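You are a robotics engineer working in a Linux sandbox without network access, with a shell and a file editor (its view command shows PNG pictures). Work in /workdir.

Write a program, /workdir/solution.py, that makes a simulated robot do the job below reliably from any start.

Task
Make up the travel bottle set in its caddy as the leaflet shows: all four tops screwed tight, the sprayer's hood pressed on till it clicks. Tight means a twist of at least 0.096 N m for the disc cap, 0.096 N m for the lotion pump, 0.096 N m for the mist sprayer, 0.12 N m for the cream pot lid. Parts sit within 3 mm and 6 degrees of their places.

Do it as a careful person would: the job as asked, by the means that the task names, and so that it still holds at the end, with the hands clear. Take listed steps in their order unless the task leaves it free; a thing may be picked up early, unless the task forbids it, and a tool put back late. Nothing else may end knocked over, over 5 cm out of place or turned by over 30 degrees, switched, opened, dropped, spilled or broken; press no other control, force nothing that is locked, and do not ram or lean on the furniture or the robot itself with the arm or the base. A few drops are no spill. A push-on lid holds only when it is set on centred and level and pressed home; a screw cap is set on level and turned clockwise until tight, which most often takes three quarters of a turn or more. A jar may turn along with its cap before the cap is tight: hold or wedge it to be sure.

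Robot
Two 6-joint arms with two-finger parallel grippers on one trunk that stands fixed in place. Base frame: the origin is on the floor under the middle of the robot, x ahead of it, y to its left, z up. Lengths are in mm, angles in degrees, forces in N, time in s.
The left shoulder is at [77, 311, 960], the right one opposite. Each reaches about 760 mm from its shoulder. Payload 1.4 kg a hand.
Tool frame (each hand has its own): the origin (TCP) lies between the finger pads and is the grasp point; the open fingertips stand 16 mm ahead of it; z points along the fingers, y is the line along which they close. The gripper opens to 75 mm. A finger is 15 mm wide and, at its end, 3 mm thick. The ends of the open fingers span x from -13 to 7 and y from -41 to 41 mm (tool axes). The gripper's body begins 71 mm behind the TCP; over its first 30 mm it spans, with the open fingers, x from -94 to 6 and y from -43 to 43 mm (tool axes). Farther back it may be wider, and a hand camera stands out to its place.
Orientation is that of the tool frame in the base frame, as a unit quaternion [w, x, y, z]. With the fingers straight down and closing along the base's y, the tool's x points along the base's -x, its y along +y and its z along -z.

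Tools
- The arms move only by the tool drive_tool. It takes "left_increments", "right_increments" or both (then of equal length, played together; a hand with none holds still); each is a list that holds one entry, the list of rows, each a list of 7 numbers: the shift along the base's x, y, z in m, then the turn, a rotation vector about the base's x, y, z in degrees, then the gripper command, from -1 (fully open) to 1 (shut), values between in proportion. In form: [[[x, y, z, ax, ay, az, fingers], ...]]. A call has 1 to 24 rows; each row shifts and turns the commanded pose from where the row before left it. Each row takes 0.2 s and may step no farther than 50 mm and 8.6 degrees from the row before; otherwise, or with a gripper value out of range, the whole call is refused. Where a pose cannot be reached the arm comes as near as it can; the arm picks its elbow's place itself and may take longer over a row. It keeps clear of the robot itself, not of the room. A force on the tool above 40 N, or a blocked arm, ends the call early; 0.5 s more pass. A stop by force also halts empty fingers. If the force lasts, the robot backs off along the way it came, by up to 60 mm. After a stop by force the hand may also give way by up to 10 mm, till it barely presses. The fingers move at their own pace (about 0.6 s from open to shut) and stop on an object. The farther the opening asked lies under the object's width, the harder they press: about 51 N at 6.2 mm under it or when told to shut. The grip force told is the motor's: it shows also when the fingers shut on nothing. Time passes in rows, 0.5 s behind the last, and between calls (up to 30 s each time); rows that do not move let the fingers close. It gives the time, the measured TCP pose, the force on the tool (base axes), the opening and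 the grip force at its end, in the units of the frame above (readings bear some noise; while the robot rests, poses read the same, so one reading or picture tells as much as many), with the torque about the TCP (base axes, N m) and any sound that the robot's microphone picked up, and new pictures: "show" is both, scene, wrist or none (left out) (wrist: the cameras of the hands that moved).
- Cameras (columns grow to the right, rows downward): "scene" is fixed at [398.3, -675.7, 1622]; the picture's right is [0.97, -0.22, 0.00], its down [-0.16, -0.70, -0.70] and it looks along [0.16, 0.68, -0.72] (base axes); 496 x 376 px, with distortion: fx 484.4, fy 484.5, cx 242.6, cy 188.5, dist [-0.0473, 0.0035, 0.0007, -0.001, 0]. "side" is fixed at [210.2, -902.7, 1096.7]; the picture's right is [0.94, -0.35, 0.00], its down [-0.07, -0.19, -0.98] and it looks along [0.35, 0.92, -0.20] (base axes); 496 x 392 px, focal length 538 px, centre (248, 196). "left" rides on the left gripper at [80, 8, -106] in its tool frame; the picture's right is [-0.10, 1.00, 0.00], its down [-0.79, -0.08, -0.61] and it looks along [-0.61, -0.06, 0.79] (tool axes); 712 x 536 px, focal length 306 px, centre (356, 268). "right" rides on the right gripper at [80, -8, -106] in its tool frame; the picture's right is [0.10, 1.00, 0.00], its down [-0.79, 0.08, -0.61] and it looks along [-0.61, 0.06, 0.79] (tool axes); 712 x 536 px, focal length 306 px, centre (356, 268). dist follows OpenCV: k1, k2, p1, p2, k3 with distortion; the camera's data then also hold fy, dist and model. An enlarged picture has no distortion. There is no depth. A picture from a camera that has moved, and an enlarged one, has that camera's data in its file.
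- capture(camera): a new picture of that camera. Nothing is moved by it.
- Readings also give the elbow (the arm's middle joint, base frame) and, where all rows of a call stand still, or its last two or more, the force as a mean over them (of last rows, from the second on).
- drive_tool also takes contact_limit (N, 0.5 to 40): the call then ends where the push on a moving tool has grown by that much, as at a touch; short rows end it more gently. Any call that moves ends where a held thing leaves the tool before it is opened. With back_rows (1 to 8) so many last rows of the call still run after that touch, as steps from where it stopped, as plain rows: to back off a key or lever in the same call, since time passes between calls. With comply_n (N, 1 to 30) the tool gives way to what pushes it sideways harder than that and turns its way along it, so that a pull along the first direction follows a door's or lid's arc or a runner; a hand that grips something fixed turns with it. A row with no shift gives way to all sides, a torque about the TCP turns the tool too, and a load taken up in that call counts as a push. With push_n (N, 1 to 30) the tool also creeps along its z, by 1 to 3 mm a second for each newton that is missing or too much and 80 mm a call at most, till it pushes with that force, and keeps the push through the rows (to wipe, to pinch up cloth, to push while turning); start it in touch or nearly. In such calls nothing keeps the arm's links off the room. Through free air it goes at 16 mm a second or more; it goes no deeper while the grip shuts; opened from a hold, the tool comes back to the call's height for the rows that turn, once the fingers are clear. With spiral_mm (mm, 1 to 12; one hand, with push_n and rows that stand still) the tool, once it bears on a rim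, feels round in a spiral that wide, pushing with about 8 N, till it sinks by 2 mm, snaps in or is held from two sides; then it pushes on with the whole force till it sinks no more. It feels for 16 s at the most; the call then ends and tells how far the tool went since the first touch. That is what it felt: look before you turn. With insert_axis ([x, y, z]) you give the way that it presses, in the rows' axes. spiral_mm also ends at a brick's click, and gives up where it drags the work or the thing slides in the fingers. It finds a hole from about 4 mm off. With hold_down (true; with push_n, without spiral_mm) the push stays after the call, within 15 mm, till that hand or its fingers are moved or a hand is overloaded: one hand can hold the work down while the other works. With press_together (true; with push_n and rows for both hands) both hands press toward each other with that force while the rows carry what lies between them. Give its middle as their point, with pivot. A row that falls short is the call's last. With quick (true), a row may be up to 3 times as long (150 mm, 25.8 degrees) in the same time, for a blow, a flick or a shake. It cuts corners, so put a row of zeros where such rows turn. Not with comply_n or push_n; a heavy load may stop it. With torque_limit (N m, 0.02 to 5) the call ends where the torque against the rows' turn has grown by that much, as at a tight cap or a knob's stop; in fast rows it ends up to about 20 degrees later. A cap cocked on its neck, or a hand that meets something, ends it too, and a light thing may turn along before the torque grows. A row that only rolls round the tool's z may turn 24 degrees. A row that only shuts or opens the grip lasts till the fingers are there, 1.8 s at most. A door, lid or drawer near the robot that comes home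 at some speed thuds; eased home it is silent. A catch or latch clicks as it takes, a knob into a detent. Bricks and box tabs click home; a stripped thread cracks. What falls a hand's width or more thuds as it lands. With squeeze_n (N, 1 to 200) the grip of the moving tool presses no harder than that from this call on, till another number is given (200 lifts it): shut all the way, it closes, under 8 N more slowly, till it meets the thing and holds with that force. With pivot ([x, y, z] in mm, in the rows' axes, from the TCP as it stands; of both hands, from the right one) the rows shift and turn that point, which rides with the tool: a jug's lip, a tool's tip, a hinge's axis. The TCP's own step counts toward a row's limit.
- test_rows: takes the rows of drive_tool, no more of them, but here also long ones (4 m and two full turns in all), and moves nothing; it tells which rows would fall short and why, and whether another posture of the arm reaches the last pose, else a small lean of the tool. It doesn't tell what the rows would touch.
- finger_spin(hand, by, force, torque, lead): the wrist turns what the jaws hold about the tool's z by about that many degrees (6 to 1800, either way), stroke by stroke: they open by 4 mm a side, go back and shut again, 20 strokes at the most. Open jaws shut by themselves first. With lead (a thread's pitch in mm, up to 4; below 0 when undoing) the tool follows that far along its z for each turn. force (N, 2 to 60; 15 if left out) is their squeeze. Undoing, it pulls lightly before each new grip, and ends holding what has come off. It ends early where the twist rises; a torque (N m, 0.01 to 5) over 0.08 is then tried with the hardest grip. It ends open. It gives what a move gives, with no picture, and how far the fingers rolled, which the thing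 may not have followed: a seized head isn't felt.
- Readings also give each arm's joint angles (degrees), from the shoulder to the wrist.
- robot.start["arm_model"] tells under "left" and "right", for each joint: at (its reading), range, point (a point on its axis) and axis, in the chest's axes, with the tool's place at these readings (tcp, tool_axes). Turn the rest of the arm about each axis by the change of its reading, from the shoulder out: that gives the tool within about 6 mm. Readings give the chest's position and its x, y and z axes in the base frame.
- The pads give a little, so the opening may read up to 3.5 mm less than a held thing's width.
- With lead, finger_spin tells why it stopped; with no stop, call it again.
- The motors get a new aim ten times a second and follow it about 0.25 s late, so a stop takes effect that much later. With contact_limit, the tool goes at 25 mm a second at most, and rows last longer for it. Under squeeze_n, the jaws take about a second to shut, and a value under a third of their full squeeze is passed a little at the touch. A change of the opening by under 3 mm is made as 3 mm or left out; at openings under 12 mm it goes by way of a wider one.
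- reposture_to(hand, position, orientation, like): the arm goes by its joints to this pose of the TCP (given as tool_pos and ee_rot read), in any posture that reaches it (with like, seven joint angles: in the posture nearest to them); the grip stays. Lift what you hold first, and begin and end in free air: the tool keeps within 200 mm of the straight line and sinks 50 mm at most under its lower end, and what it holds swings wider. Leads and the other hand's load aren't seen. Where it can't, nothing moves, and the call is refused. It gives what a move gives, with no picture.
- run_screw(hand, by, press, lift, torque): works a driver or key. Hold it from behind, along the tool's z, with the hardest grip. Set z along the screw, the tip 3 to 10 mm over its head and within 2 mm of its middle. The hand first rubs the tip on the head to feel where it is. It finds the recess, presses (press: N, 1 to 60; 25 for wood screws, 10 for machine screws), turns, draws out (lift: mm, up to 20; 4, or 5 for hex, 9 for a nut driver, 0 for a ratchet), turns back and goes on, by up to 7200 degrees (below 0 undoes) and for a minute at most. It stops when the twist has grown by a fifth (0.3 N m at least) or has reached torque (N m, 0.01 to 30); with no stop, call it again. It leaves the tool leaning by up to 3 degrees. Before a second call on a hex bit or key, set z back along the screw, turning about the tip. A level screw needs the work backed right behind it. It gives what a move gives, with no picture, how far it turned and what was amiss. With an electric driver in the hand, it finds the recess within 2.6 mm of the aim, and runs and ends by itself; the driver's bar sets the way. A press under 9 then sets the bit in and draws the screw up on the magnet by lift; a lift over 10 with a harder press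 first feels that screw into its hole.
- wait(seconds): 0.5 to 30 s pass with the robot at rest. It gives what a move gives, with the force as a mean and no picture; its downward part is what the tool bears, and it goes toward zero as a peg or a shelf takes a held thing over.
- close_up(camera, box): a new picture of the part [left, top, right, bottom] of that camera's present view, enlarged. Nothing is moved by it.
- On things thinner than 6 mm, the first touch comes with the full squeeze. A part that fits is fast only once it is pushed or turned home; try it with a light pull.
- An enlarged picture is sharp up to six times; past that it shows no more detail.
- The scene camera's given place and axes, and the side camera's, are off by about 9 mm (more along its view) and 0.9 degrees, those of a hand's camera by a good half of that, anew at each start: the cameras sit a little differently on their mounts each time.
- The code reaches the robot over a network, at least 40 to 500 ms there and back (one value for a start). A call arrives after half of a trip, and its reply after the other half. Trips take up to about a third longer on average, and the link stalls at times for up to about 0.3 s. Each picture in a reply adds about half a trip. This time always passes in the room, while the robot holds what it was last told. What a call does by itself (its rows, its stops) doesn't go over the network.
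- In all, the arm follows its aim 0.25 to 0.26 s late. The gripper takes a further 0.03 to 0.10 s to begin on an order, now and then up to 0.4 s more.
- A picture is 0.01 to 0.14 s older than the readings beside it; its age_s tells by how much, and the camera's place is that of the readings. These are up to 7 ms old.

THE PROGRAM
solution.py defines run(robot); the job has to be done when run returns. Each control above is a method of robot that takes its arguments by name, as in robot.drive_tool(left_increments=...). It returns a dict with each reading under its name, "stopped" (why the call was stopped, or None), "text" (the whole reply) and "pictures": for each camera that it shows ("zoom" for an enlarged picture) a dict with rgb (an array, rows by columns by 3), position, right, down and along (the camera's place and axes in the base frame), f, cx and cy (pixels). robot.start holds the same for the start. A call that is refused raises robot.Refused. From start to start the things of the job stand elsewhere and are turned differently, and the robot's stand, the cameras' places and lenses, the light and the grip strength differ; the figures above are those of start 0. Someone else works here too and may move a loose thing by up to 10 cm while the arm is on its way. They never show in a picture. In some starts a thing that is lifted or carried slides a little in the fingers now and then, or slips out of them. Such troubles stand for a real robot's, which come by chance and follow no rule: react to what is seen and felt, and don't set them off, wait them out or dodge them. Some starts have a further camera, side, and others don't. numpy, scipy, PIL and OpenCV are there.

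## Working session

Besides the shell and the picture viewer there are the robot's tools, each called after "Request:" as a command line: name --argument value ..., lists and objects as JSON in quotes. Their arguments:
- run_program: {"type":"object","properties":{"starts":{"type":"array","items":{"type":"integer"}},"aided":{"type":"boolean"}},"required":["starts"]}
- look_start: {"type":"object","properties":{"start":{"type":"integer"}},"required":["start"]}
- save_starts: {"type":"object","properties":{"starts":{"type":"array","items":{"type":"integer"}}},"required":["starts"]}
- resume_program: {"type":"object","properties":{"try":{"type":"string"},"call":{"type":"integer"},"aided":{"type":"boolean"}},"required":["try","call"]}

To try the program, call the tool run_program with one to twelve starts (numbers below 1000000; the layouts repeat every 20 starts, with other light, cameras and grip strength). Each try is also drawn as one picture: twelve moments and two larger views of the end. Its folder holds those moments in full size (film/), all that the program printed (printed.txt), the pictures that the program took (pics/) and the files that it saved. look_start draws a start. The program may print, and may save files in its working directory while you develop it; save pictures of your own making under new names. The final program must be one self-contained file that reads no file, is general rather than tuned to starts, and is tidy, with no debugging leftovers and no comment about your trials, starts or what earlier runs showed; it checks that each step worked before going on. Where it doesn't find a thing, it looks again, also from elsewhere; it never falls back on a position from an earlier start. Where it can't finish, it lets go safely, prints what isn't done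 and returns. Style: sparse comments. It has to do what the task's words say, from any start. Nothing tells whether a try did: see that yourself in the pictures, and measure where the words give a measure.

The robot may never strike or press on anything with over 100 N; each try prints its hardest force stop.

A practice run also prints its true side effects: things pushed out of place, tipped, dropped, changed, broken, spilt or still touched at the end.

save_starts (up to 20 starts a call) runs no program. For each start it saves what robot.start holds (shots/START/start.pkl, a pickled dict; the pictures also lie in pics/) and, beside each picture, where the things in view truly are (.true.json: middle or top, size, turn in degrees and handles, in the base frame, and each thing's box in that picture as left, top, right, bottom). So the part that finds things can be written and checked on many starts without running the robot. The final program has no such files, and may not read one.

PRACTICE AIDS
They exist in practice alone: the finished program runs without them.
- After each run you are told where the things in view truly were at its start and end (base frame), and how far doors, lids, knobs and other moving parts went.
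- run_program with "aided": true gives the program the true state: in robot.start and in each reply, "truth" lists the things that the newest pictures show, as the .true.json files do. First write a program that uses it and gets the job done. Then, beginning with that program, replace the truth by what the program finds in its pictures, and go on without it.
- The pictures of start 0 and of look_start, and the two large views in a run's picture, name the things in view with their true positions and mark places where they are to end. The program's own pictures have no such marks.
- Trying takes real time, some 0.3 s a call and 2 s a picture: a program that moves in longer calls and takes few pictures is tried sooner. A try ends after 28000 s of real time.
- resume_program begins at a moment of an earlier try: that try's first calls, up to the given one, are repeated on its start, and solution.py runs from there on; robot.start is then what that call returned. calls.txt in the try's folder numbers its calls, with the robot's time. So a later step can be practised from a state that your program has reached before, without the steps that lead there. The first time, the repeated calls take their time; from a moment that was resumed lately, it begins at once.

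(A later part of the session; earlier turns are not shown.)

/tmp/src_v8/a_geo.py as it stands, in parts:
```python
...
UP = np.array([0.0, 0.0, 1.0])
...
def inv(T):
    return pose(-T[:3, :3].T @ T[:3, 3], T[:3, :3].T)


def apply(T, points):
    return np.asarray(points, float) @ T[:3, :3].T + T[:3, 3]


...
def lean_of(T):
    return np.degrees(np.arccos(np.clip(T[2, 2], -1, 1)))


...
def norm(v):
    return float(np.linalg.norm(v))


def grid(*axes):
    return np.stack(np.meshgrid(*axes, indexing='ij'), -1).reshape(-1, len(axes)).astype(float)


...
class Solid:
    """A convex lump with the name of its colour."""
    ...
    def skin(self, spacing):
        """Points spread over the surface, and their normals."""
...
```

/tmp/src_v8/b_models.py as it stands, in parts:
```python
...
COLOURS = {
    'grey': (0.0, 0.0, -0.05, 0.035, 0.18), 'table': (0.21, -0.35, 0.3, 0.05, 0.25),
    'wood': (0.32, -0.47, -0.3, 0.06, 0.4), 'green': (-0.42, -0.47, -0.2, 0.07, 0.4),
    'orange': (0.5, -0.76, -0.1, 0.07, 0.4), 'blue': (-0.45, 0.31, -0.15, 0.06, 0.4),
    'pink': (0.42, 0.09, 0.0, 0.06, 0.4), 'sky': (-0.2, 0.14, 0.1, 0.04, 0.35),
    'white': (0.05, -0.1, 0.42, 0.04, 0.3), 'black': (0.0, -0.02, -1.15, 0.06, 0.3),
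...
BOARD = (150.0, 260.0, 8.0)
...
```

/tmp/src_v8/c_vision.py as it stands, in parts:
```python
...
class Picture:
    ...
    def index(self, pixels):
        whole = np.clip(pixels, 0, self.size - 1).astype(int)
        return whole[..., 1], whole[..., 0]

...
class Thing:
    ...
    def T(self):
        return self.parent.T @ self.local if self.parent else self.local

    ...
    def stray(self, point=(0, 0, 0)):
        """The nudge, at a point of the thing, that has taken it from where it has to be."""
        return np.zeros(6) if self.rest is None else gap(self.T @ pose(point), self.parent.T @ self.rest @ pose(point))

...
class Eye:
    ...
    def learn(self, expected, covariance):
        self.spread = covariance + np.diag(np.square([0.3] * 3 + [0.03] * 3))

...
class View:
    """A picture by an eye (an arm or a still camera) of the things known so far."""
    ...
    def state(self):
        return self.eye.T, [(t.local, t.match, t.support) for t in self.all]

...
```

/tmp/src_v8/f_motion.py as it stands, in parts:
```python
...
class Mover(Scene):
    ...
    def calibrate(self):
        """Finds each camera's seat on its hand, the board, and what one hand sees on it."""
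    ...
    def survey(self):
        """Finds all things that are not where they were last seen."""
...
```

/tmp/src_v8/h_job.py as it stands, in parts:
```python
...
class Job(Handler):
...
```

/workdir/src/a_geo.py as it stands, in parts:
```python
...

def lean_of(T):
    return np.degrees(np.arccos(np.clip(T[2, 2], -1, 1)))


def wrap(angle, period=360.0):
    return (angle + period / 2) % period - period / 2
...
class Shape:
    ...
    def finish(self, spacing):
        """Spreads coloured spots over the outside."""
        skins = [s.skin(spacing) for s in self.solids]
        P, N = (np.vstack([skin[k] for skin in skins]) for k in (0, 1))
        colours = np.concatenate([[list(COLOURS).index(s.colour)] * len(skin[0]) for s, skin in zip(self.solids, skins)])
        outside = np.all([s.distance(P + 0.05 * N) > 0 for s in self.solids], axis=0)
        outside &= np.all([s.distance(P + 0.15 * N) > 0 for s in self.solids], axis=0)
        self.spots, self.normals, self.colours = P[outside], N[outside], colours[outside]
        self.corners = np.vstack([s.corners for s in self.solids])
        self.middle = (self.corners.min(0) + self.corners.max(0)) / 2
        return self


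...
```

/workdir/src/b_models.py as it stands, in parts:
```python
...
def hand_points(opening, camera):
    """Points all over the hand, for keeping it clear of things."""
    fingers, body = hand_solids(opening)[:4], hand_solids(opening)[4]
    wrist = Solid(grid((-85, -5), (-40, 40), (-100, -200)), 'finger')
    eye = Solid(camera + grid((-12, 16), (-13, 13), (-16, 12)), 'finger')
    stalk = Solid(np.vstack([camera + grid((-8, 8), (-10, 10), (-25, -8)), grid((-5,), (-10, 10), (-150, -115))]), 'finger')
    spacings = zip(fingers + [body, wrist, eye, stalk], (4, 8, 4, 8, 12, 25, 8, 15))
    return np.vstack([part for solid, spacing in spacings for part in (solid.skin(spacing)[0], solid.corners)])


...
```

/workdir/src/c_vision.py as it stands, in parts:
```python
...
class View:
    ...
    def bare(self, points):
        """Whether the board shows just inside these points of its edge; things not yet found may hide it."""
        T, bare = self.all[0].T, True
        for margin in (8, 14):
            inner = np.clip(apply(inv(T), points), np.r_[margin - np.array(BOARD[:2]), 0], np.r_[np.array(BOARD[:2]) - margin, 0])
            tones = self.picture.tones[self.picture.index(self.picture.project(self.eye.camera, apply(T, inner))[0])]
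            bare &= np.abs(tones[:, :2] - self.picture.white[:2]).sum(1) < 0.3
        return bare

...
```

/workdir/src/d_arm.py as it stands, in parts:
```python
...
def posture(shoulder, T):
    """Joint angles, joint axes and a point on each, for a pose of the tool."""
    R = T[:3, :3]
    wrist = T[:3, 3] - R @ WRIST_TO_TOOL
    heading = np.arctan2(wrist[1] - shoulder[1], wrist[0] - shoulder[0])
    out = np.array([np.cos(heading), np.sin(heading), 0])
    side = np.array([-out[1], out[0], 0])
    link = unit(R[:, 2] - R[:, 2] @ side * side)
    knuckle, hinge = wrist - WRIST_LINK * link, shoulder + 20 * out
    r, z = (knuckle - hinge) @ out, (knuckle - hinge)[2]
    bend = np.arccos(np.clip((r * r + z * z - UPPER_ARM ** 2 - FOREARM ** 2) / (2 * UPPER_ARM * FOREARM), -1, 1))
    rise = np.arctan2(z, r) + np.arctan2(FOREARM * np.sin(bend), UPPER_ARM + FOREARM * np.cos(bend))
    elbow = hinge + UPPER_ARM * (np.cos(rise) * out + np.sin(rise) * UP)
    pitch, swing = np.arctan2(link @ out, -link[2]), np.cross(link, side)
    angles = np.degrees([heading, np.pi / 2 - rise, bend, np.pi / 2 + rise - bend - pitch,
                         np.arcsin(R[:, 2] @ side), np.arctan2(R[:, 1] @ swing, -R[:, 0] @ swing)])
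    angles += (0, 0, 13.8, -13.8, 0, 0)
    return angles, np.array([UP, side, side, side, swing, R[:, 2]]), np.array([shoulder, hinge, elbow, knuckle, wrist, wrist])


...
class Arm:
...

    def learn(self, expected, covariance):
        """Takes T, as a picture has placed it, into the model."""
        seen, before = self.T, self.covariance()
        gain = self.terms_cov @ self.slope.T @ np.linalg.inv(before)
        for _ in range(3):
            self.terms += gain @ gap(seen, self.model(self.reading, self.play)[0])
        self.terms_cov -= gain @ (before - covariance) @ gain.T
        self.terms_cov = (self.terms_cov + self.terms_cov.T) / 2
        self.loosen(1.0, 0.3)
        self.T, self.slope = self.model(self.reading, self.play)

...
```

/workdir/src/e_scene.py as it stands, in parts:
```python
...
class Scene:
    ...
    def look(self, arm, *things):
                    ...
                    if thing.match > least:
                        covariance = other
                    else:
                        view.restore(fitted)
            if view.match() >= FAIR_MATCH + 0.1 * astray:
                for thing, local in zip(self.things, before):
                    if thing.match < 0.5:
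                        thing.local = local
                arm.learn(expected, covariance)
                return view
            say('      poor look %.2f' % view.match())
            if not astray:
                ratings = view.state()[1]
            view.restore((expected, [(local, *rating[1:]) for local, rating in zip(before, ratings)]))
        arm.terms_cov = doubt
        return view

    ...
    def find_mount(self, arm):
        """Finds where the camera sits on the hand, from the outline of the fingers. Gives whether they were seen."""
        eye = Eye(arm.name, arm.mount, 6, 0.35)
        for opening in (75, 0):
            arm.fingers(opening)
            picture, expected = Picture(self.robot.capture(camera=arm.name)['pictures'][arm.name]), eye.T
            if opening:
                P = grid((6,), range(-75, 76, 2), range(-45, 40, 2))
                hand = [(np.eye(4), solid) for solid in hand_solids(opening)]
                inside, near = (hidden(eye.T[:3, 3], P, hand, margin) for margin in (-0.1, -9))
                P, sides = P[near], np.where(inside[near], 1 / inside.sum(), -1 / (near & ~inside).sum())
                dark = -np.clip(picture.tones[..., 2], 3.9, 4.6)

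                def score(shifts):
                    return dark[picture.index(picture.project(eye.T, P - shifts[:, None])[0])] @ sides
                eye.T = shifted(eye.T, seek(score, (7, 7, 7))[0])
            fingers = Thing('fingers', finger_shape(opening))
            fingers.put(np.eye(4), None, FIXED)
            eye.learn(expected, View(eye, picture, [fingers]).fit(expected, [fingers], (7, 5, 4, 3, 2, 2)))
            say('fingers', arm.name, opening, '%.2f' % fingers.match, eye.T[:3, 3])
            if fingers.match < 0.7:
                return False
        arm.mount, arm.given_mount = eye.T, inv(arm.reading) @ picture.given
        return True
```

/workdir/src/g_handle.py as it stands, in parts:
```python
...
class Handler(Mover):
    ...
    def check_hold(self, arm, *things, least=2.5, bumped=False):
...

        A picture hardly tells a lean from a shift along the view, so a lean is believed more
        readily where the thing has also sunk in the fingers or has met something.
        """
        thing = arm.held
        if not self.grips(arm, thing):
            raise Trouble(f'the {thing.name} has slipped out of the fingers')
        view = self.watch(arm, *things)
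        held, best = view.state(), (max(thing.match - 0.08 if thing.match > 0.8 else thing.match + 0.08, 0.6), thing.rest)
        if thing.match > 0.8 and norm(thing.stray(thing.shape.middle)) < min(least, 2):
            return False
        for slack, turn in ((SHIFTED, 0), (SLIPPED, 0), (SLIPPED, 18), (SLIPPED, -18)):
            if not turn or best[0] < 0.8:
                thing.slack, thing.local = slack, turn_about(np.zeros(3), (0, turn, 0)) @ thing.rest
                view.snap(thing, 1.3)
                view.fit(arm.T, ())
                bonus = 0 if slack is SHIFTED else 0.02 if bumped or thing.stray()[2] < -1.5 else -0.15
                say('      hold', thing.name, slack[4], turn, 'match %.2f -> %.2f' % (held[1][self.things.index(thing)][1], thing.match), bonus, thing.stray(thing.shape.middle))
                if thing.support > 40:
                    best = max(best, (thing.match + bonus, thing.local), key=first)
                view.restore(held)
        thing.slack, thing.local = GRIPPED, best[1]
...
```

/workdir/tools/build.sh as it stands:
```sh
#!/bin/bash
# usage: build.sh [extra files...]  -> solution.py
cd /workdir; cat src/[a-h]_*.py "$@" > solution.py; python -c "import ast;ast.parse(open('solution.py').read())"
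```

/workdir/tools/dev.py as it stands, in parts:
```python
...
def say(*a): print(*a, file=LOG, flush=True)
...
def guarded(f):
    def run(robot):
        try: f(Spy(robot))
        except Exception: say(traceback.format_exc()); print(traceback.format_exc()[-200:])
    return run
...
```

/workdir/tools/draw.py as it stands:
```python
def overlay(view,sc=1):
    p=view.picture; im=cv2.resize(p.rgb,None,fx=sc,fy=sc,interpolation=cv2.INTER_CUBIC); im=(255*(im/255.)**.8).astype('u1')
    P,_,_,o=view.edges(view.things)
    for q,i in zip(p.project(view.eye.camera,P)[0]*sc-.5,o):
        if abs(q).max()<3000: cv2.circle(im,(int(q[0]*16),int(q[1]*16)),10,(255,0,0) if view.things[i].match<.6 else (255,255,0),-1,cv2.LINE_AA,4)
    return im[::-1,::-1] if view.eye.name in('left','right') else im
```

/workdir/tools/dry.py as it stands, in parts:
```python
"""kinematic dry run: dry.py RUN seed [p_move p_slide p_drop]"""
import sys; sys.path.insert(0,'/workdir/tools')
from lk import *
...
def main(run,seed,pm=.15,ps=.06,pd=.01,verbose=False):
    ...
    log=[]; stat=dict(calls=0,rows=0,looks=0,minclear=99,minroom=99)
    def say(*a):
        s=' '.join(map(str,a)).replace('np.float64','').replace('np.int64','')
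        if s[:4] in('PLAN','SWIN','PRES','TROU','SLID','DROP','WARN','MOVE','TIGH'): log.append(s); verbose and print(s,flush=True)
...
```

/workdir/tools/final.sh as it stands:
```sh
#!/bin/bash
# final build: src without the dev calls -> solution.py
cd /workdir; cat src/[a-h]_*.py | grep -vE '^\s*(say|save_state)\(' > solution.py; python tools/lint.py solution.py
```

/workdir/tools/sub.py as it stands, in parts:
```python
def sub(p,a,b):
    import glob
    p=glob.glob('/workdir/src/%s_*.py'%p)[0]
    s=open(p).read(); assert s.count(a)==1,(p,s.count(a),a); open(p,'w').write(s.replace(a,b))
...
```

```bash
cd /workdir; cat tools/sub.py; grep -n "learn(" src/*.py tools/*.py | cut -c1-160; grep -ln "lean_of" tools/*.py
cat > /tmp/e1.py <<'E'
import sys; sys.path.insert(0,'/workdir/tools')
from sub import sub
sub('a','''def lean_of(T):
    return np.degrees(np.arccos(np.clip(T[2, 2], -1, 1)))


''','')
sub('a','''        colours = np.concatenate([[list(COLOURS).index(s.colour)] * len(skin[0]) for s, skin in zip(self.solids, skins)])
''','''        colours = np.repeat([list(COLOURS).index(s.colour) for s in self.solids], [len(skin[0]) for skin in skins])
''')
sub('b','''    stalk = Solid(np.vstack([camera + grid((-8, 8), (-10, 10), (-25, -8)), grid((-5,), (-10, 10), (-150, -115))]), 'finger')
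''','''    ends = camera + grid((-8, 8), (-10, 10), (-25, -8)), grid((-5,), (-10, 10), (-150, -115))
    stalk = Solid(np.vstack(ends), 'finger')
''')
sub('c','''            inner = np.clip(apply(inv(T), points), np.r_[margin - np.array(BOARD[:2]), 0], np.r_[np.array(BOARD[:2]) - margin, 0])
''','''            limit = np.array([BOARD[0] - margin, BOARD[1] - margin, 0])
            inner = np.clip(apply(inv(T), points), -limit, limit)
''')
sub('d','''    return angles, np.array([UP, side, side, side, swing, R[:, 2]]), np.array([shoulder, hinge, elbow, knuckle, wrist, wrist])
''','''    axes = np.array([UP, side, side, side, swing, R[:, 2]])
    return angles, axes, np.array([shoulder, hinge, elbow, knuckle, wrist, wrist])
''')
sub('g','''        held, best = view.state(), (max(thing.match - 0.08 if thing.match > 0.8 else thing.match + 0.08, 0.6), thing.rest)
        if thing.match > 0.8 and norm(thing.stray(thing.shape.middle)) < min(least, 2):
            return False
''','''        if thing.match > 0.8 and norm(thing.stray(thing.shape.middle)) < min(least, 2):
            return False
        to_beat = max(thing.match - 0.08 if thing.match > 0.8 else thing.match + 0.08, 0.6)
        held, best = view.state(), (to_beat, thing.rest)
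''')
sub('c','def learn(self, expected, covariance)','def learn(self, covariance)')
sub('d','def learn(self, expected, covariance)','def learn(self, covariance)')
sub('e','arm.learn(expected, covariance)','arm.learn(covariance)')
sub('e','eye.learn(expected, View(','eye.learn(View(')
E
python /tmp/e1.py; sed -i 's/^def say(\*a)/def lean_of(T): return np.degrees(np.arccos(np.clip(T[2, 2], -1, 1)))\ndef say(*a)/' tools/dev.py; tools/final.sh; sed -n 1,60p tools/dry.py
```

```text
def sub(p,a,b):
    import glob
    p=glob.glob('/workdir/src/%s_*.py'%p)[0]
    s=open(p).read(); assert s.count(a)==1,(p,s.count(a),a); open(p,'w').write(s.replace(a,b))
def span(p,a,b,new):
    import glob
    p=glob.glob('/workdir/src/%s_*.py'%p)[0]
    s=open(p).read(); i=s.index(a); j=s.index(b,i); open(p,'w').write(s[:i]+new+s[j:])
src/c_vision.py:196:    def learn(self, expected, covariance):
src/d_arm.py:124:    def learn(self, expected, covariance):
src/e_scene.py:53:                arm.learn(expected, covariance)
src/e_scene.py:148:            eye.learn(expected, View(eye, picture, [fingers]).fit(expected, [fingers], (7, 5, 4, 3, 2, 2)))
tools/t_boot.py:25:                ex=a.T; a.learn(ex,v.fit(ex))
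tools/dev.py
tools/hold.py
unused local review total
1970 lines 92802 bytes
"""kinematic dry run: dry.py RUN seed [p_move p_slide p_drop]"""
import sys; sys.path.insert(0,'/workdir/tools')
from lk import *
import rep,traceback
def main(run,seed,pm=.15,ps=.06,pd=.01,verbose=False):
    rng=np.random.default_rng(seed)
    S=next(looks(run,lambda d:d['named']==['green']))[0]
    log=[]; stat=dict(calls=0,rows=0,looks=0,minclear=99,minroom=99)
    def say(*a):
        s=' '.join(map(str,a)).replace('np.float64','').replace('np.int64','')
        if s[:4] in('PLAN','SWIN','PRES','TROU','SLID','DROP','WARN','MOVE','TIGH'): log.append(s); verbose and print(s,flush=True)
    rep.say=say; angle={}
    # another stand of the robot
    D=shifted(turn_about(S.board.place,UP*rng.normal(0,2)),rng.normal(0,1,3)*(8,10,8))
    for t in S.things:
        if t.parent is None: t.move(D@t.T)
    def near(arm):
        c=[t for t in S.things[3:] if t.known and t.name in GRIPS]
        t=min(c,key=lambda t:norm(apply(arm.T,PAD_CORNER)-t.place-GRIPS[t.name].height*UP))
        return t if norm(apply(arm.T,PAD_CORNER)-t.place-GRIPS[t.name].height*UP)<20 and not (t.name=='hood' and t.parent is S.named['sprayer']) else None
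    def follow(arm,path,push=None):
        stat['calls']+=1; stat['rows']+=len(path)+2
        h0=heading_of(arm.T); top=near(arm) if arm.grip==0 and not arm.held and arm.opening>5 else None
        if path:
            fine=[T for a,b in zip([arm.T]+path,path) for T in between(a,b,10,3)]
            if arm.grip>0 or arm.held:
                c=min(S.clearance(arm,T,load=not arm.held or (len(path)>8 and traceback.extract_stack()[-4].name not in ("take","deliver","lower","retreat"))) for T in fine[::2]+fine[-1:])
                if c<0 : say('WARN clearance %.1f'%c,arm.name,traceback.extract_stack()[-3].name,traceback.extract_stack()[-4].name)
                stat['minclear']=min(stat['minclear'],round(c,1))
            r=min(arm.room(T) for T in fine[::3]+fine[-1:]); stat['minroom']=min(stat['minroom'],round(r,1))
            if r<-2: say('WARN room %.1f'%r,arm.name,traceback.extract_stack()[-3].name,traceback.extract_stack()[-4].name)
            arm.reading=arm.command=arm.reading_for(shifted(path[-1],rng.normal(0,1,3)*(.5,.6,.8)))
        arm.T,arm.slope=arm.model(arm.reading,arm.play); arm.lead=np.zeros(6); arm.bias=np.zeros(6); arm.heard='snap'
        arm.twist=.04+rng.normal(0,.02)
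        if top and top.name in THREADS and top.parent in S.things[3:]:
            a=angle[top]=angle.get(top,0)+h0-heading_of(arm.T)
            arm.twist+=np.clip((a-693)/15,0,1)*THREADS[top.name].tight*1.25+np.clip((a-720)*.04,0,.15)
            if a>722: S.caddy.move(turn_about(top.place,-UP*(a-722)*.7)@shifted(S.caddy.T,rng.normal(0,1,3)*(1,1,0))); angle[top]=722
        if arm.held and len(path)>6 and rng.random()<pd and arm.held.name not in TUBED:
            t=arm.held; arm.opening=0; lost[t]=place(t); return 'the held thing left the tool'
    def fingers(arm,opening,squeeze=None):
        stat['calls']+=1; stat['rows']+=5; arm.grip=opening; t=arm.held or near(arm)
        arm.opening=opening or (GRIPS[t.name].width-.8 if t and t not in lost else 0)
    lost={}
    def place(t):
        for _ in range(999):
            a=rng.uniform(0,7); p=t.place+rng.uniform(50,100)*np.array([np.cos(a),np.sin(a),0]); p[2]=S.board.place[2]
            q=apply(inv(S.board.T),p)
            if (np.abs(q[:2])<(130,240)).all() and all(np.linalg.norm(apply(o.T,o.shape.spots)[:,:2]-p[:2],axis=1).min()>40 for o in S.things[1:] if o is not t and o.known): break
        say('MOVE',t.name,q.round()); return upright(p,rng.uniform(-45,45))
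    class V:
        def freeze(s): return s
    def look(arm,*things): stat['looks']+=1; return V()
    moved=set()
    def watch(arm,*things,least=0):
        stat['looks']+=1
        t=things[-1] if things else None
        if least==.6 and t not in moved and t.name in GRIPS:
            moved.add(t)
            if rng.random()<pm: t.move(place(t)); raise Trouble('moved')
```

Request:
run_program --starts '[70,71,72,73,74,75,76,77,78,79]' --aided false

```text
start 70: the program ran to its end; ended at 1663 s after 1064 calls; force stops 0; side effects: none; picture: runs/028_start70/film.png
truly, at the start (base frame, mm): green refill bottle middle [500.0, 235.0, 792.0], turned -90.0 degrees; orange refill bottle middle [500.0, 160.0, 792.0], turned -90.0 degrees; blue refill bottle middle [500.0, 85.0, 792.0], turned -90.0 degrees; pink cream pot middle [500.0, 5.0, 773.0], turned -90.0 degrees; disc cap middle [490.0, -75.0, 760.0], turned -90.0 degrees; lotion pump middle [656.0, -110.0, 803.0], turned -90.0 degrees; mist sprayer middle [660.0, -185.0, 802.0], turned -90.0 degrees; sprayer hood middle [555.0, -185.0, 761.0], turned 180.0 degrees; cream pot lid middle [480.0, -160.0, 756.0], turned -90.0 degrees; hair towel middle [576.0, 576.0, 763.0], its own corners [[556.0, 567.0, 745.0], [682.0, 479.0, 748.0], [667.0, 660.0, 745.0], [465.0, 712.0, 745.0]], 33% lying open; grey work board middle [575.0, 25.0, 777.0], turned -90.0 degrees
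truly, at the end (base frame, mm): green refill bottle middle [657.0, 209.0, 798.0], turned -92.0 degrees; orange refill bottle middle [654.0, 145.0, 798.0], turned -95.0 degrees; blue refill bottle middle [652.0, 81.0, 798.0], turned -93.0 degrees; pink cream pot middle [649.0, 15.0, 779.0], turned -94.0 degrees; disc cap middle [657.0, 209.0, 843.0], turned -57.0 degrees; lotion pump middle [651.0, 145.0, 820.0], turned -94.0 degrees; mist sprayer middle [652.0, 81.0, 819.0], turned -31.0 degrees; sprayer hood middle [652.0, 81.0, 861.0], turned -170.0 degrees; cream pot lid middle [649.0, 15.0, 803.0], turned -63.0 degrees; hair towel middle [576.0, 576.0, 763.0], its own corners [[556.0, 567.0, 745.0], [682.0, 479.0, 748.0], [667.0, 660.0, 745.0], [465.0, 712.0, 745.0]], 33% lying open; bottle caddy middle [653.0, 113.0, 765.0], turned -92.0 degrees
The set is made up.

start 71: the program ran to its end; ended at 916 s after 264 calls; force stops 0; side effects: none; picture: runs/028_start71/film.png
truly, at the start (base frame, mm): green refill bottle middle [500.0, 235.0, 792.0], turned -90.0 degrees; orange refill bottle middle [500.0, 160.0, 792.0], turned -90.0 degrees; blue refill bottle middle [500.0, 85.0, 792.0], turned -90.0 degrees; pink cream pot middle [500.0, 5.0, 773.0], turned -90.0 degrees; disc cap middle [490.0, -75.0, 760.0], turned -90.0 degrees; lotion pump middle [656.0, -110.0, 803.0], turned -90.0 degrees; mist sprayer middle [660.0, -185.0, 802.0], turned -90.0 degrees; sprayer hood middle [555.0, -185.0, 761.0], turned 180.0 degrees; cream pot lid middle [480.0, -160.0, 756.0], turned -90.0 degrees; grey work board middle [575.0, 25.0, 777.0], turned -90.0 degrees
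truly, at the end (base frame, mm): green refill bottle middle [500.0, 235.0, 792.0], turned -90.0 degrees; orange refill bottle middle [500.0, 160.0, 792.0], turned -90.0 degrees; blue refill bottle middle [500.0, 85.0, 792.0], turned -90.0 degrees; pink cream pot middle [500.0, 5.0, 773.0], turned -90.0 degrees; disc cap middle [490.0, -75.0, 760.0], turned -90.0 degrees; lotion pump middle [656.0, -110.0, 803.0], turned -90.0 degrees; mist sprayer middle [660.0, -185.0, 802.0], turned -90.0 degrees; sprayer hood middle [555.0, -185.0, 761.0], turned 180.0 degrees; cream pot lid middle [480.0, -160.0, 756.0], turned -90.0 degrees; hair towel middle [576.0, 576.0, 763.0], its own corners [[556.0, 567.0, 745.0], [682.0, 479.0, 748.0], [667.0, 660.0, 745.0], [465.0, 712.0, 745.0]], 33% lying open; bottle caddy middle [655.0, 110.0, 765.0], turned -90.0 degrees
Stopped: not found: caddy, sprayer, pump.
Not done: green, orange, blue, pot, disc, pump, sprayer, hood, lid.

start 72: the program ran to its end; ended at 1843 s after 1027 calls; force stops 0; side effects: none; picture: runs/028_start72/film.png
truly, at the start (base frame, mm): green refill bottle middle [500.0, 235.0, 792.0], turned -90.0 degrees; orange refill bottle middle [500.0, 160.0, 792.0], turned -90.0 degrees; blue refill bottle middle [500.0, 85.0, 792.0], turned -90.0 degrees; pink cream pot middle [500.0, 5.0, 773.0], turned -90.0 degrees; disc cap middle [490.0, -75.0, 760.0], turned -90.0 degrees; lotion pump middle [656.0, -110.0, 803.0], turned -90.0 degrees; mist sprayer middle [660.0, -185.0, 802.0], turned -90.0 degrees; sprayer hood middle [555.0, -185.0, 761.0], turned 180.0 degrees; cream pot lid middle [480.0, -160.0, 756.0], turned -90.0 degrees; grey work board middle [575.0, 25.0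, 777.0], turned -90.0 degrees; bottle caddy middle [655.0, 110.0, 765.0], turned -90.0 degrees
truly, at the end (base frame, mm): green refill bottle middle [658.0, 207.0, 798.0], turned -91.0 degrees; orange refill bottle middle [656.0, 143.0, 798.0], turned -93.0 degrees; blue refill bottle middle [656.0, 80.0, 798.0], turned -91.0 degrees; pink cream pot middle [653.0, 13.0, 779.0], turned -93.0 degrees; disc cap middle [658.0, 207.0, 843.0], turned -51.0 degrees; lotion pump middle [653.0, 143.0, 820.0], turned -92.0 degrees; mist sprayer middle [656.0, 80.0, 819.0], turned -76.0 degrees; sprayer hood middle [656.0, 80.0, 861.0], turned -179.0 degrees; cream pot lid middle [653.0, 13.0, 803.0], turned -50.0 degrees; hair towel middle [576.0, 576.0, 763.0], its own corners [[556.0, 567.0, 745.0], [682.0, 479.0, 748.0], [667.0, 660.0, 745.0], [465.0, 712.0, 745.0]], 33% lying open
The set is made up.

start 73: the program ran to its end; ended at 1787 s after 1060 calls; force stops 0; side effects: none; picture: runs/028_start73/film.png
truly, at the start (base frame, mm): green refill bottle middle [500.0, 235.0, 792.0], turned -90.0 degrees; orange refill bottle middle [500.0, 160.0, 792.0], turned -90.0 degrees; blue refill bottle middle [500.0, 85.0, 792.0], turned -90.0 degrees; pink cream pot middle [500.0, 5.0, 773.0], turned -90.0 degrees; disc cap middle [490.0, -75.0, 760.0], turned -90.0 degrees; lotion pump middle [656.0, -110.0, 803.0], turned -90.0 degrees; mist sprayer middle [660.0, -185.0, 802.0], turned -90.0 degrees; sprayer hood middle [555.0, -185.0, 761.0], turned 180.0 degrees; cream pot lid middle [480.0, -160.0, 756.0], turned -90.0 degrees; grey work board middle [575.0, 25.0, 777.0], turned -90.0 degrees; bottle caddy middle [655.0, 110.0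, 765.0], turned -90.0 degrees
truly, at the end (base frame, mm): green refill bottle middle [658.0, 208.0, 798.0], turned -94.0 degrees; orange refill bottle middle [656.0, 144.0, 798.0], turned -94.0 degrees; blue refill bottle middle [655.0, 80.0, 798.0], turned -91.0 degrees; pink cream pot middle [652.0, 14.0, 779.0], turned -94.0 degrees; disc cap middle [658.0, 208.0, 843.0], turned -51.0 degrees; lotion pump middle [653.0, 144.0, 820.0], turned -93.0 degrees; mist sprayer middle [655.0, 80.0, 819.0], turned -54.0 degrees; sprayer hood middle [655.0, 80.0, 861.0], turned -122.0 degrees; cream pot lid middle [652.0, 14.0, 803.0], turned -88.0 degrees; hair towel middle [576.0, 576.0, 763.0], its own corners [[556.0, 567.0, 745.0], [682.0, 479.0, 748.0], [667.0, 660.0, 745.0], [465.0, 712.0, 745.0]], 33% lying open; bottle caddy middle [655.0, 112.0, 765.0], turned -92.0 degrees
The set is made up.

start 74: the program ran to its end; ended at 1846 s after 1025 calls; force stops 0; side effects: none; picture: runs/028_start74/film.png
truly, at the start (base frame, mm): green refill bottle middle [500.0, 235.0, 792.0], turned -90.0 degrees; orange refill bottle middle [500.0, 160.0, 792.0], turned -90.0 degrees; blue refill bottle middle [500.0, 85.0, 792.0], turned -90.0 degrees; pink cream pot middle [500.0, 5.0, 773.0], turned -90.0 degrees; disc cap middle [490.0, -75.0, 760.0], turned -90.0 degrees; lotion pump middle [656.0, -110.0, 803.0], turned -90.0 degrees; mist sprayer middle [660.0, -185.0, 802.0], turned -90.0 degrees; sprayer hood middle [555.0, -185.0, 761.0], turned 180.0 degrees; cream pot lid middle [480.0, -160.0, 756.0], turned -90.0 degrees; grey work board middle [575.0, 25.0, 777.0], turned -90.0 degrees; bottle caddy middle [655.0, 110.0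, 765.0], turned -90.0 degrees
truly, at the end (base frame, mm): green refill bottle middle [654.0, 208.0, 798.0], turned -91.0 degrees; orange refill bottle middle [653.0, 144.0, 798.0], turned -93.0 degrees; blue refill bottle middle [651.0, 80.0, 798.0], turned -91.0 degrees; pink cream pot middle [650.0, 14.0, 779.0], turned -93.0 degrees; disc cap middle [654.0, 208.0, 843.0], turned -49.0 degrees; lotion pump middle [649.0, 145.0, 820.0], turned -93.0 degrees; mist sprayer middle [651.0, 80.0, 819.0], turned -24.0 degrees; sprayer hood middle [651.0, 80.0, 861.0], turned -115.0 degrees; cream pot lid middle [650.0, 14.0, 803.0], turned -82.0 degrees; hair towel middle [576.0, 576.0, 763.0], its own corners [[556.0, 567.0, 745.0], [682.0, 479.0, 748.0], [667.0, 660.0, 745.0], [465.0, 712.0, 745.0]], 33% lying open; bottle caddy middle [652.0, 112.0, 765.0], turned -91.0 degrees
The set is made up.

start 75: the program ran to its end; ended at 1704 s after 1076 calls; force stops 0; side effects: none; picture: runs/028_start75/film.png
truly, at the start (base frame, mm): green refill bottle middle [500.0, 235.0, 792.0], turned -90.0 degrees; orange refill bottle middle [500.0, 160.0, 792.0], turned -90.0 degrees; blue refill bottle middle [500.0, 85.0, 792.0], turned -90.0 degrees; pink cream pot middle [500.0, 5.0, 773.0], turned -90.0 degrees; disc cap middle [490.0, -75.0, 760.0], turned -90.0 degrees; lotion pump middle [656.0, -110.0, 803.0], turned -90.0 degrees; mist sprayer middle [660.0, -185.0, 802.0], turned -90.0 degrees; sprayer hood middle [555.0, -185.0, 761.0], turned 180.0 degrees; cream pot lid middle [480.0, -160.0, 756.0], turned -90.0 degrees; hair towel middle [576.0, 576.0, 763.0], its own corners [[556.0, 567.0, 745.0], [682.0, 479.0, 748.0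], [667.0, 660.0, 745.0], [465.0, 712.0, 745.0]], 33% lying open
truly, at the end (base frame, mm): green refill bottle middle [655.0, 208.0, 798.0], turned -93.0 degrees; orange refill bottle middle [652.0, 144.0, 798.0], turned -95.0 degrees; blue refill bottle middle [649.0, 80.0, 798.0], turned -92.0 degrees; pink cream pot middle [646.0, 14.0, 779.0], turned -94.0 degrees; disc cap middle [655.0, 208.0, 843.0], turned -61.0 degrees; lotion pump middle [648.0, 144.0, 820.0], turned -94.0 degrees; mist sprayer middle [649.0, 80.0, 819.0], turned -33.0 degrees; sprayer hood middle [649.0, 80.0, 861.0], turned 179.0 degrees; cream pot lid middle [646.0, 14.0, 803.0], turned -56.0 degrees; hair towel middle [576.0, 576.0, 763.0], its own corners [[556.0, 567.0, 745.0], [682.0, 479.0, 748.0], [667.0, 660.0, 745.0], [465.0, 712.0, 745.0]], 33% lying open
The set is made up.

start 76: the program ran to its end; ended at 2148 s after 1285 calls; force stops 0; side effects: none; picture: runs/028_start76/film.png
truly, at the start (base frame, mm): green refill bottle middle [500.0, 235.0, 792.0], turned -90.0 degrees; orange refill bottle middle [500.0, 160.0, 792.0], turned -90.0 degrees; blue refill bottle middle [500.0, 85.0, 792.0], turned -90.0 degrees; pink cream pot middle [500.0, 5.0, 773.0], turned -90.0 degrees; disc cap middle [490.0, -75.0, 760.0], turned -90.0 degrees; lotion pump middle [656.0, -110.0, 803.0], turned -90.0 degrees; mist sprayer middle [660.0, -185.0, 802.0], turned -90.0 degrees; sprayer hood middle [555.0, -185.0, 761.0], turned 180.0 degrees; cream pot lid middle [480.0, -160.0, 756.0], turned -90.0 degrees; grey work board middle [575.0, 25.0, 777.0], turned -90.0 degrees; bottle caddy middle [655.0, 110.0, 765.0], turned -90.0 degrees
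truly, at the end (base frame, mm): green refill bottle middle [660.0, 208.0, 798.0], turned -91.0 degrees; orange refill bottle middle [659.0, 144.0, 798.0], turned -91.0 degrees; blue refill bottle middle [658.0, 79.0, 798.0], turned -92.0 degrees; pink cream pot middle [657.0, 13.0, 779.0], turned -93.0 degrees; disc cap middle [660.0, 208.0, 843.0], turned -59.0 degrees; lotion pump middle [655.0, 144.0, 820.0], turned -90.0 degrees; mist sprayer middle [658.0, 79.0, 819.0], turned -48.0 degrees; sprayer hood middle [658.0, 79.0, 861.0], turned 178.0 degrees; cream pot lid middle [657.0, 13.0, 803.0], turned -97.0 degrees; hair towel middle [576.0, 576.0, 763.0], its own corners [[556.0, 567.0, 745.0], [682.0, 479.0, 748.0], [667.0, 660.0, 745.0], [465.0, 712.0, 745.0]], 33% lying open; bottle caddy middle [659.0, 111.0, 765.0], turned -91.0 degrees
The set is made up.

start 77: the program ran to its end; ended at 2111 s after 1171 calls; force stops 0; side effects: none; picture: runs/028_start77/film.png
truly, at the start (base frame, mm): green refill bottle middle [500.0, 235.0, 792.0], turned -90.0 degrees; orange refill bottle middle [500.0, 160.0, 792.0], turned -90.0 degrees; blue refill bottle middle [500.0, 85.0, 792.0], turned -90.0 degrees; pink cream pot middle [500.0, 5.0, 773.0], turned -90.0 degrees; disc cap middle [490.0, -75.0, 760.0], turned -90.0 degrees; lotion pump middle [656.0, -110.0, 803.0], turned -90.0 degrees; mist sprayer middle [660.0, -185.0, 802.0], turned -90.0 degrees; sprayer hood middle [555.0, -185.0, 761.0], turned 180.0 degrees; cream pot lid middle [480.0, -160.0, 756.0], turned -90.0 degrees; grey work board middle [575.0, 25.0, 777.0], turned -90.0 degrees; hair towel middle [576.0, 576.0, 763.0], its own corners [[556.0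, 567.0, 745.0], [682.0, 479.0, 748.0], [667.0, 660.0, 745.0], [465.0, 712.0, 745.0]], 33% lying open
truly, at the end (base frame, mm): green refill bottle middle [659.0, 207.0, 798.0], turned -93.0 degrees; orange refill bottle middle [657.0, 143.0, 798.0], turned -94.0 degrees; blue refill bottle middle [655.0, 80.0, 798.0], turned -92.0 degrees; pink cream pot middle [652.0, 13.0, 779.0], turned -94.0 degrees; disc cap middle [659.0, 207.0, 843.0], turned -62.0 degrees; lotion pump middle [654.0, 143.0, 820.0], turned -93.0 degrees; mist sprayer middle [655.0, 80.0, 819.0], turned -29.0 degrees; sprayer hood middle [655.0, 80.0, 861.0], turned -178.0 degrees; cream pot lid middle [652.0, 13.0, 803.0], turned -57.0 degrees; hair towel middle [576.0, 576.0, 763.0], its own corners [[556.0, 567.0, 745.0], [682.0, 479.0, 748.0], [667.0, 660.0, 745.0], [465.0, 712.0, 745.0]], 33% lying open; bottle caddy middle [656.0, 111.0, 765.0], turned -92.0 degrees
The set is made up.

start 78: the program ran to its end; ended at 1878 s after 1182 calls; force stops 0; side effects: none; picture: runs/028_start78/film.png
truly, at the start (base frame, mm): green refill bottle middle [500.0, 235.0, 792.0], turned -90.0 degrees; orange refill bottle middle [500.0, 160.0, 792.0], turned -90.0 degrees; blue refill bottle middle [500.0, 85.0, 792.0], turned -90.0 degrees; pink cream pot middle [500.0, 5.0, 773.0], turned -90.0 degrees; disc cap middle [490.0, -75.0, 760.0], turned -90.0 degrees; lotion pump middle [656.0, -110.0, 803.0], turned -90.0 degrees; mist sprayer middle [660.0, -185.0, 802.0], turned -90.0 degrees; sprayer hood middle [555.0, -185.0, 761.0], turned 180.0 degrees; cream pot lid middle [480.0, -160.0, 756.0], turned -90.0 degrees; grey work board middle [575.0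, 25.0, 777.0], turned -90.0 degrees; bottle caddy middle [655.0, 110.0, 765.0], turned -90.0 degrees
truly, at the end (base frame, mm): green refill bottle middle [659.0, 211.0, 798.0], turned -91.0 degrees; orange refill bottle middle [659.0, 146.0, 798.0], turned -90.0 degrees; blue refill bottle middle [658.0, 82.0, 798.0], turned -91.0 degrees; pink cream pot middle [658.0, 16.0, 779.0], turned -92.0 degrees; disc cap middle [659.0, 211.0, 843.0], turned -59.0 degrees; lotion pump middle [655.0, 146.0, 820.0], turned -90.0 degrees; mist sprayer middle [658.0, 82.0, 819.0], turned -58.0 degrees; sprayer hood middle [658.0, 82.0, 861.0], turned 172.0 degrees; cream pot lid middle [658.0, 16.0, 803.0], turned -91.0 degrees; hair towel middle [576.0, 576.0, 763.0], its own corners [[556.0, 567.0, 745.0], [682.0, 479.0, 748.0], [667.0, 660.0, 745.0], [465.0, 712.0, 745.0]], 33% lying open
The set is made up.

start 79: the program ran to its end; ended at 1900 s after 1065 calls; force stops 0; side effects: none; picture: runs/028_start79/film.png
truly, at the start (base frame, mm): green refill bottle middle [500.0, 235.0, 792.0], turned -90.0 degrees; orange refill bottle middle [500.0, 160.0, 792.0], turned -90.0 degrees; blue refill bottle middle [500.0, 85.0, 792.0], turned -90.0 degrees; pink cream pot middle [500.0, 5.0, 773.0], turned -90.0 degrees; disc cap middle [490.0, -75.0, 760.0], turned -90.0 degrees; lotion pump middle [656.0, -110.0, 803.0], turned -90.0 degrees; mist sprayer middle [660.0, -185.0, 802.0], turned -90.0 degrees; sprayer hood middle [555.0, -185.0, 761.0], turned 180.0 degrees; cream pot lid middle [480.0, -160.0, 756.0], turned -90.0 degrees; grey work board middle [575.0, 25.0, 777.0], turned -90.0 degrees; bottle caddy middle [655.0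, 110.0, 765.0], turned -90.0 degrees
truly, at the end (base frame, mm): green refill bottle middle [658.0, 207.0, 798.0], turned -91.0 degrees; orange refill bottle middle [656.0, 143.0, 798.0], turned -93.0 degrees; blue refill bottle middle [655.0, 79.0, 798.0], turned -91.0 degrees; pink cream pot middle [653.0, 13.0, 779.0], turned -93.0 degrees; disc cap middle [658.0, 207.0, 843.0], turned -54.0 degrees; lotion pump middle [653.0, 143.0, 820.0], turned -93.0 degrees; mist sprayer middle [655.0, 79.0, 819.0], turned -56.0 degrees; sprayer hood middle [655.0, 79.0, 861.0], turned -175.0 degrees; cream pot lid middle [653.0, 13.0, 803.0], turned -41.0 degrees; hair towel middle [576.0, 576.0, 763.0], its own corners [[556.0, 567.0, 745.0], [682.0, 479.0, 748.0], [667.0, 660.0, 745.0], [465.0, 712.0, 745.0]], 33% lying open; bottle caddy middle [655.0, 111.0, 765.0], turned -91.0 degrees
The set is made up.
```

```bash
cd /workdir; cp solution.py /tmp/sol_028.py; cp -r src /tmp/src_v9; ls runs/028_start71 runs/028_start71/pics | head -60 | tr '\n' ' '; head -40 runs/028_start71/calls.txt | tr '\n' ';'; cat tools/mont.py; cat tools/rep.py; cat tools/lk.py
```

```text
runs/028_start71: calls.txt film film.png pics printed.txt solution.py  runs/028_start71/pics: 000_left.json 000_left.png 000_right.json 000_right.png 000_scene.json 000_scene.png 000_side.json 000_side.png 004_left.json 004_left.png 006_left.json 006_left.png 010_right.json 010_right.png 012_right.json 012_right.png 014_scene.json 014_scene.png 017_left.json 017_left.png 020_left.json 020_left.png 022_left.json 022_left.png 025_left.json 025_left.png 028_left.json 028_left.png 034_left.json 034_left.png 036_left.json 036_left.png 039_left.json 039_left.png 042_left.json 042_left.png 044_left.json 044_left.png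 047_left.json 047_left.png 050_left.json 050_left.png 052_left.json 052_left.png 055_left.json 055_left.png 059_right.json 059_right.png 062_right.json 062_right.png 064_right.json 1 3.8 s drive_tool;2 5.3 s drive_tool;3 5.8 s capture;4 8.5 s drive_tool;5 9.0 s capture;6 13.2 s drive_tool;7 14.9 s drive_tool;8 15.4 s capture;9 18.2 s drive_tool;10 18.7 s capture;11 19.5 s capture;12 25.0 s drive_tool;13 25.6 s capture;14 30.8 s drive_tool;15 31.3 s capture;16 35.3 s drive_tool;17 35.8 s capture;18 38.5 s wait;19 39.1 s capture;20 41.7 s wait;21 42.2 s capture;22 74.1 s drive_tool;23 75.9 s drive_tool;24 79.5 s drive_tool;25 80.0 s capture;26 83.6 s wait;27 84.0 s capture;28 87.4 s wait;29 88.1 s capture;30 95.0 s drive_tool;31 95.5 s capture;32 98.8 s wait;33 99.3 s capture;34 102.5 s wait;35 103.0 s capture;36 109.3 s drive_tool;37 109.9 s capture;38 113.1 s wait;39 113.6 s capture;40 116.6 s wait;import sys
from PIL import Image, ImageDraw
def mont(files,out,cols=3,scale=1.0):
    ims=[Image.open(f).convert('RGB') for f in files]
    if scale!=1: ims=[i.resize((int(i.width*scale),int(i.height*scale)),Image.LANCZOS) for i in ims]
    w=max(i.width for i in ims);h=max(i.height for i in ims)
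    rows=(len(ims)+cols-1)//cols
    W=Image.new('RGB',(w*min(cols,len(ims)),h*rows))
    for k,im in enumerate(ims):
        ImageDraw.Draw(im).text((3,3),files[k].split('/')[-1],fill=(255,255,0))
        W.paste(im,((k%cols)*w,(k//cols)*h))
    W.save(out)
if __name__=='__main__':
    mont(sys.argv[4:],sys.argv[1],int(sys.argv[2]),float(sys.argv[3]))
"""offline helpers: from rep import *"""
import glob,pickle,os,sys,time
for _f in sorted(glob.glob('/workdir/src/[a-h]_*.py')): exec(compile(open(_f).read(),_f,'exec'))
exec(open('/workdir/tools/draw.py').read())
np.set_printoptions(precision=2, suppress=True, linewidth=220)
Job.done=property(lambda S:{t.name for t in S.things if t.done},lambda S,v:[setattr(t,'done',t.name in v) for t in S.things])
def calls(p):
    f=open(p,'rb')
    while 1:
        try: yield pickle.load(f)
        except EOFError: return
class Replay:
    Refused=RuntimeError
    def __init__(s,run):
        s.run=run; s.C=list(calls(run+'/calls.pkl')); s.n=0; s.t=0; s.files={}; seen={}
        for i,(name,k,r) in enumerate(s.C):
            for c in r['pictures']:
                fs=sorted(glob.glob('%s/pics/*_%s*.png'%(run,c)),key=lambda f:int(os.path.basename(f).split('_')[0])); s.files[i,c]=fs[seen.get(c,0)] if seen.get(c,0)<len(fs) else None; seen[c]=seen.get(c,0)+1
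        s.start=s.get(0)
    def get(s,i):
        r=dict(s.C[i][2]); r['pictures']={c:dict(p,rgb=cv2.imread(s.files[i,c])[:,:,::-1].copy()) for c,p in r['pictures'].items()}; return r
    def __getattr__(s,name):
        def call(**k):
            s.n+=1; assert s.C[s.n][0]==name,(s.n,name,s.C[s.n][0]); return s.get(s.n)
        return call
"""iterate over the dumped looks of a run with the current src"""
from rep import *
import rep
rep.say=lambda *a:None; rep.save_state=lambda *a:None
TRUE=dict(green='green refill bottle',orange='orange refill bottle',blue='blue refill bottle',pot='pink cream pot',disc='disc cap',pump='lotion pump',sprayer='mist sprayer',hood='sprayer hood',lid='cream pot lid',caddy='bottle caddy')
def looks(run,want=lambda d:True):
    R=Replay('/workdir/runs/'+run); S=Job(R); nodes={**S.named,'left':S.left,'right':S.right,None:None}
    for d in calls(R.run+'/looks.pkl'):
        if d['n']+1>=len(R.C) or R.C[d['n']+1][0]!='capture' or not want(d): continue
        def reset(d=d):
            e=pickle.loads(pickle.dumps(d))
            for k,(l,p,sl,r,dp) in e['things'].items(): t=S.named[k]; t.local,t.parent,t.slack,t.rest,t.depth=l,nodes[p],sl,r,dp
            for a in S.arms: vars(a).update(e['arms'][a.name]); a.held=nodes[a.held]
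            S.done=e['done']; S.holes={S.named[k]:Spot(S.block,o,TUBE) for k,o in e['holes'].items()}; R.n=e['n']
        reset()
        tr=R.C[d['n']+1][2].get('truth') or []; tr=tr['things'] if isinstance(tr,dict) else tr
        truth={k:t for k,v in TRUE.items() for t in tr if t['name']==v}
        yield S,nodes[d['arm']],[S.named[k] for k in d['named']],truth,d,reset
def world(S,t): return pose((575,25,748))@inv(S.board.T)@t.T
```

```bash
cd /workdir; P=runs/028_start71/pics; python tools/mont.py /tmp/m.png 3 0.62 $P/014_scene.png $P/004_left.png $P/006_left.png $P/017_left.png $P/020_left.png $P/028_left.png $P/039_left.png $P/059_right.png $P/064_right.png
```

```text
(no output)
```

View /tmp/m.png

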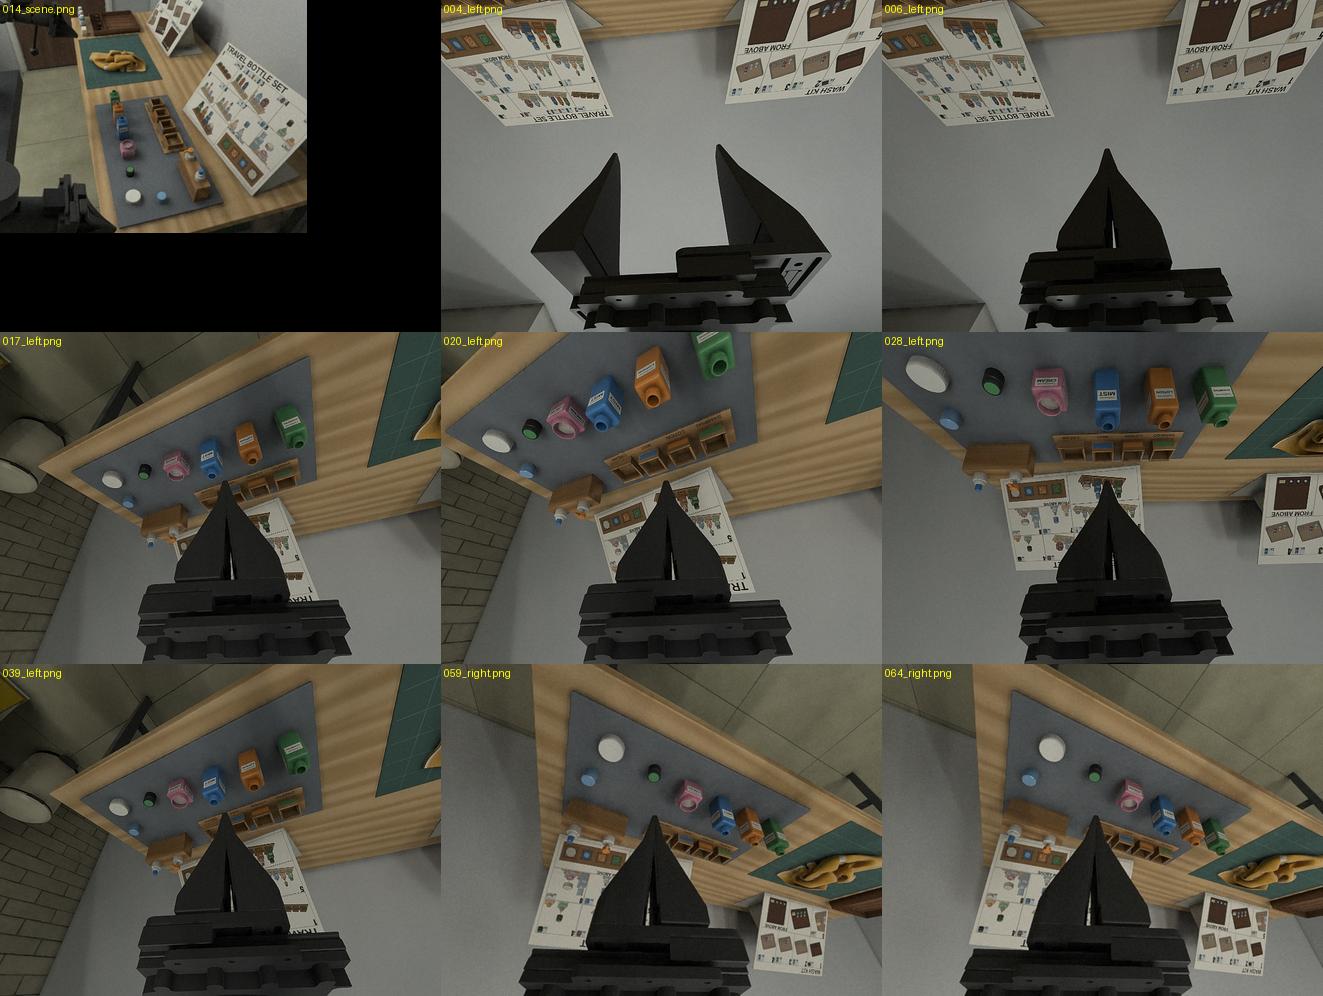

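```bash
cd /workdir; cat > tools/boot.py <<'E'
def run(robot):
    job = Job(robot)
    try:
        job.calibrate(); job.survey(); say('BOOT ok')
    except Trouble as trouble: say('BOOT failed', trouble)
run = guarded(run)
E
tools/build.sh tools/dev.py tools/boot.py; for s in 70 72 73 74 75 76 77 78 79; do echo $s $(grep -c wait runs/028_start$s/calls.txt) $(grep -n wait runs/028_start$s/calls.txt | cut -d: -f1 | tr '\n' ' '); done
```

```text
70 3 50 304 883
72 4 16 18 20 578
73 3 653 953 1016
74 1 14
75 15 14 16 18 22 24 26 202 204 206 211 213 1062 1064 1066 1070
76 10 16 18 20 603 776 778 780 894 1275 1279
77 65 14 16 18 22 24 26 30 32 34 40 42 44 48 50 52 56 58 60 86 120 159 219 221 223 227 229 231 235 237 239 263 265 267 298 300 302 311 313 315 347 364 366 368 684 686 688 692 708 785 813 815 817 944 946 948 1005 1147 1149 1151 1155 1157 1159 1163 1165 1167
78 3 366 1047 1065
79 4 118 160 582 868
```

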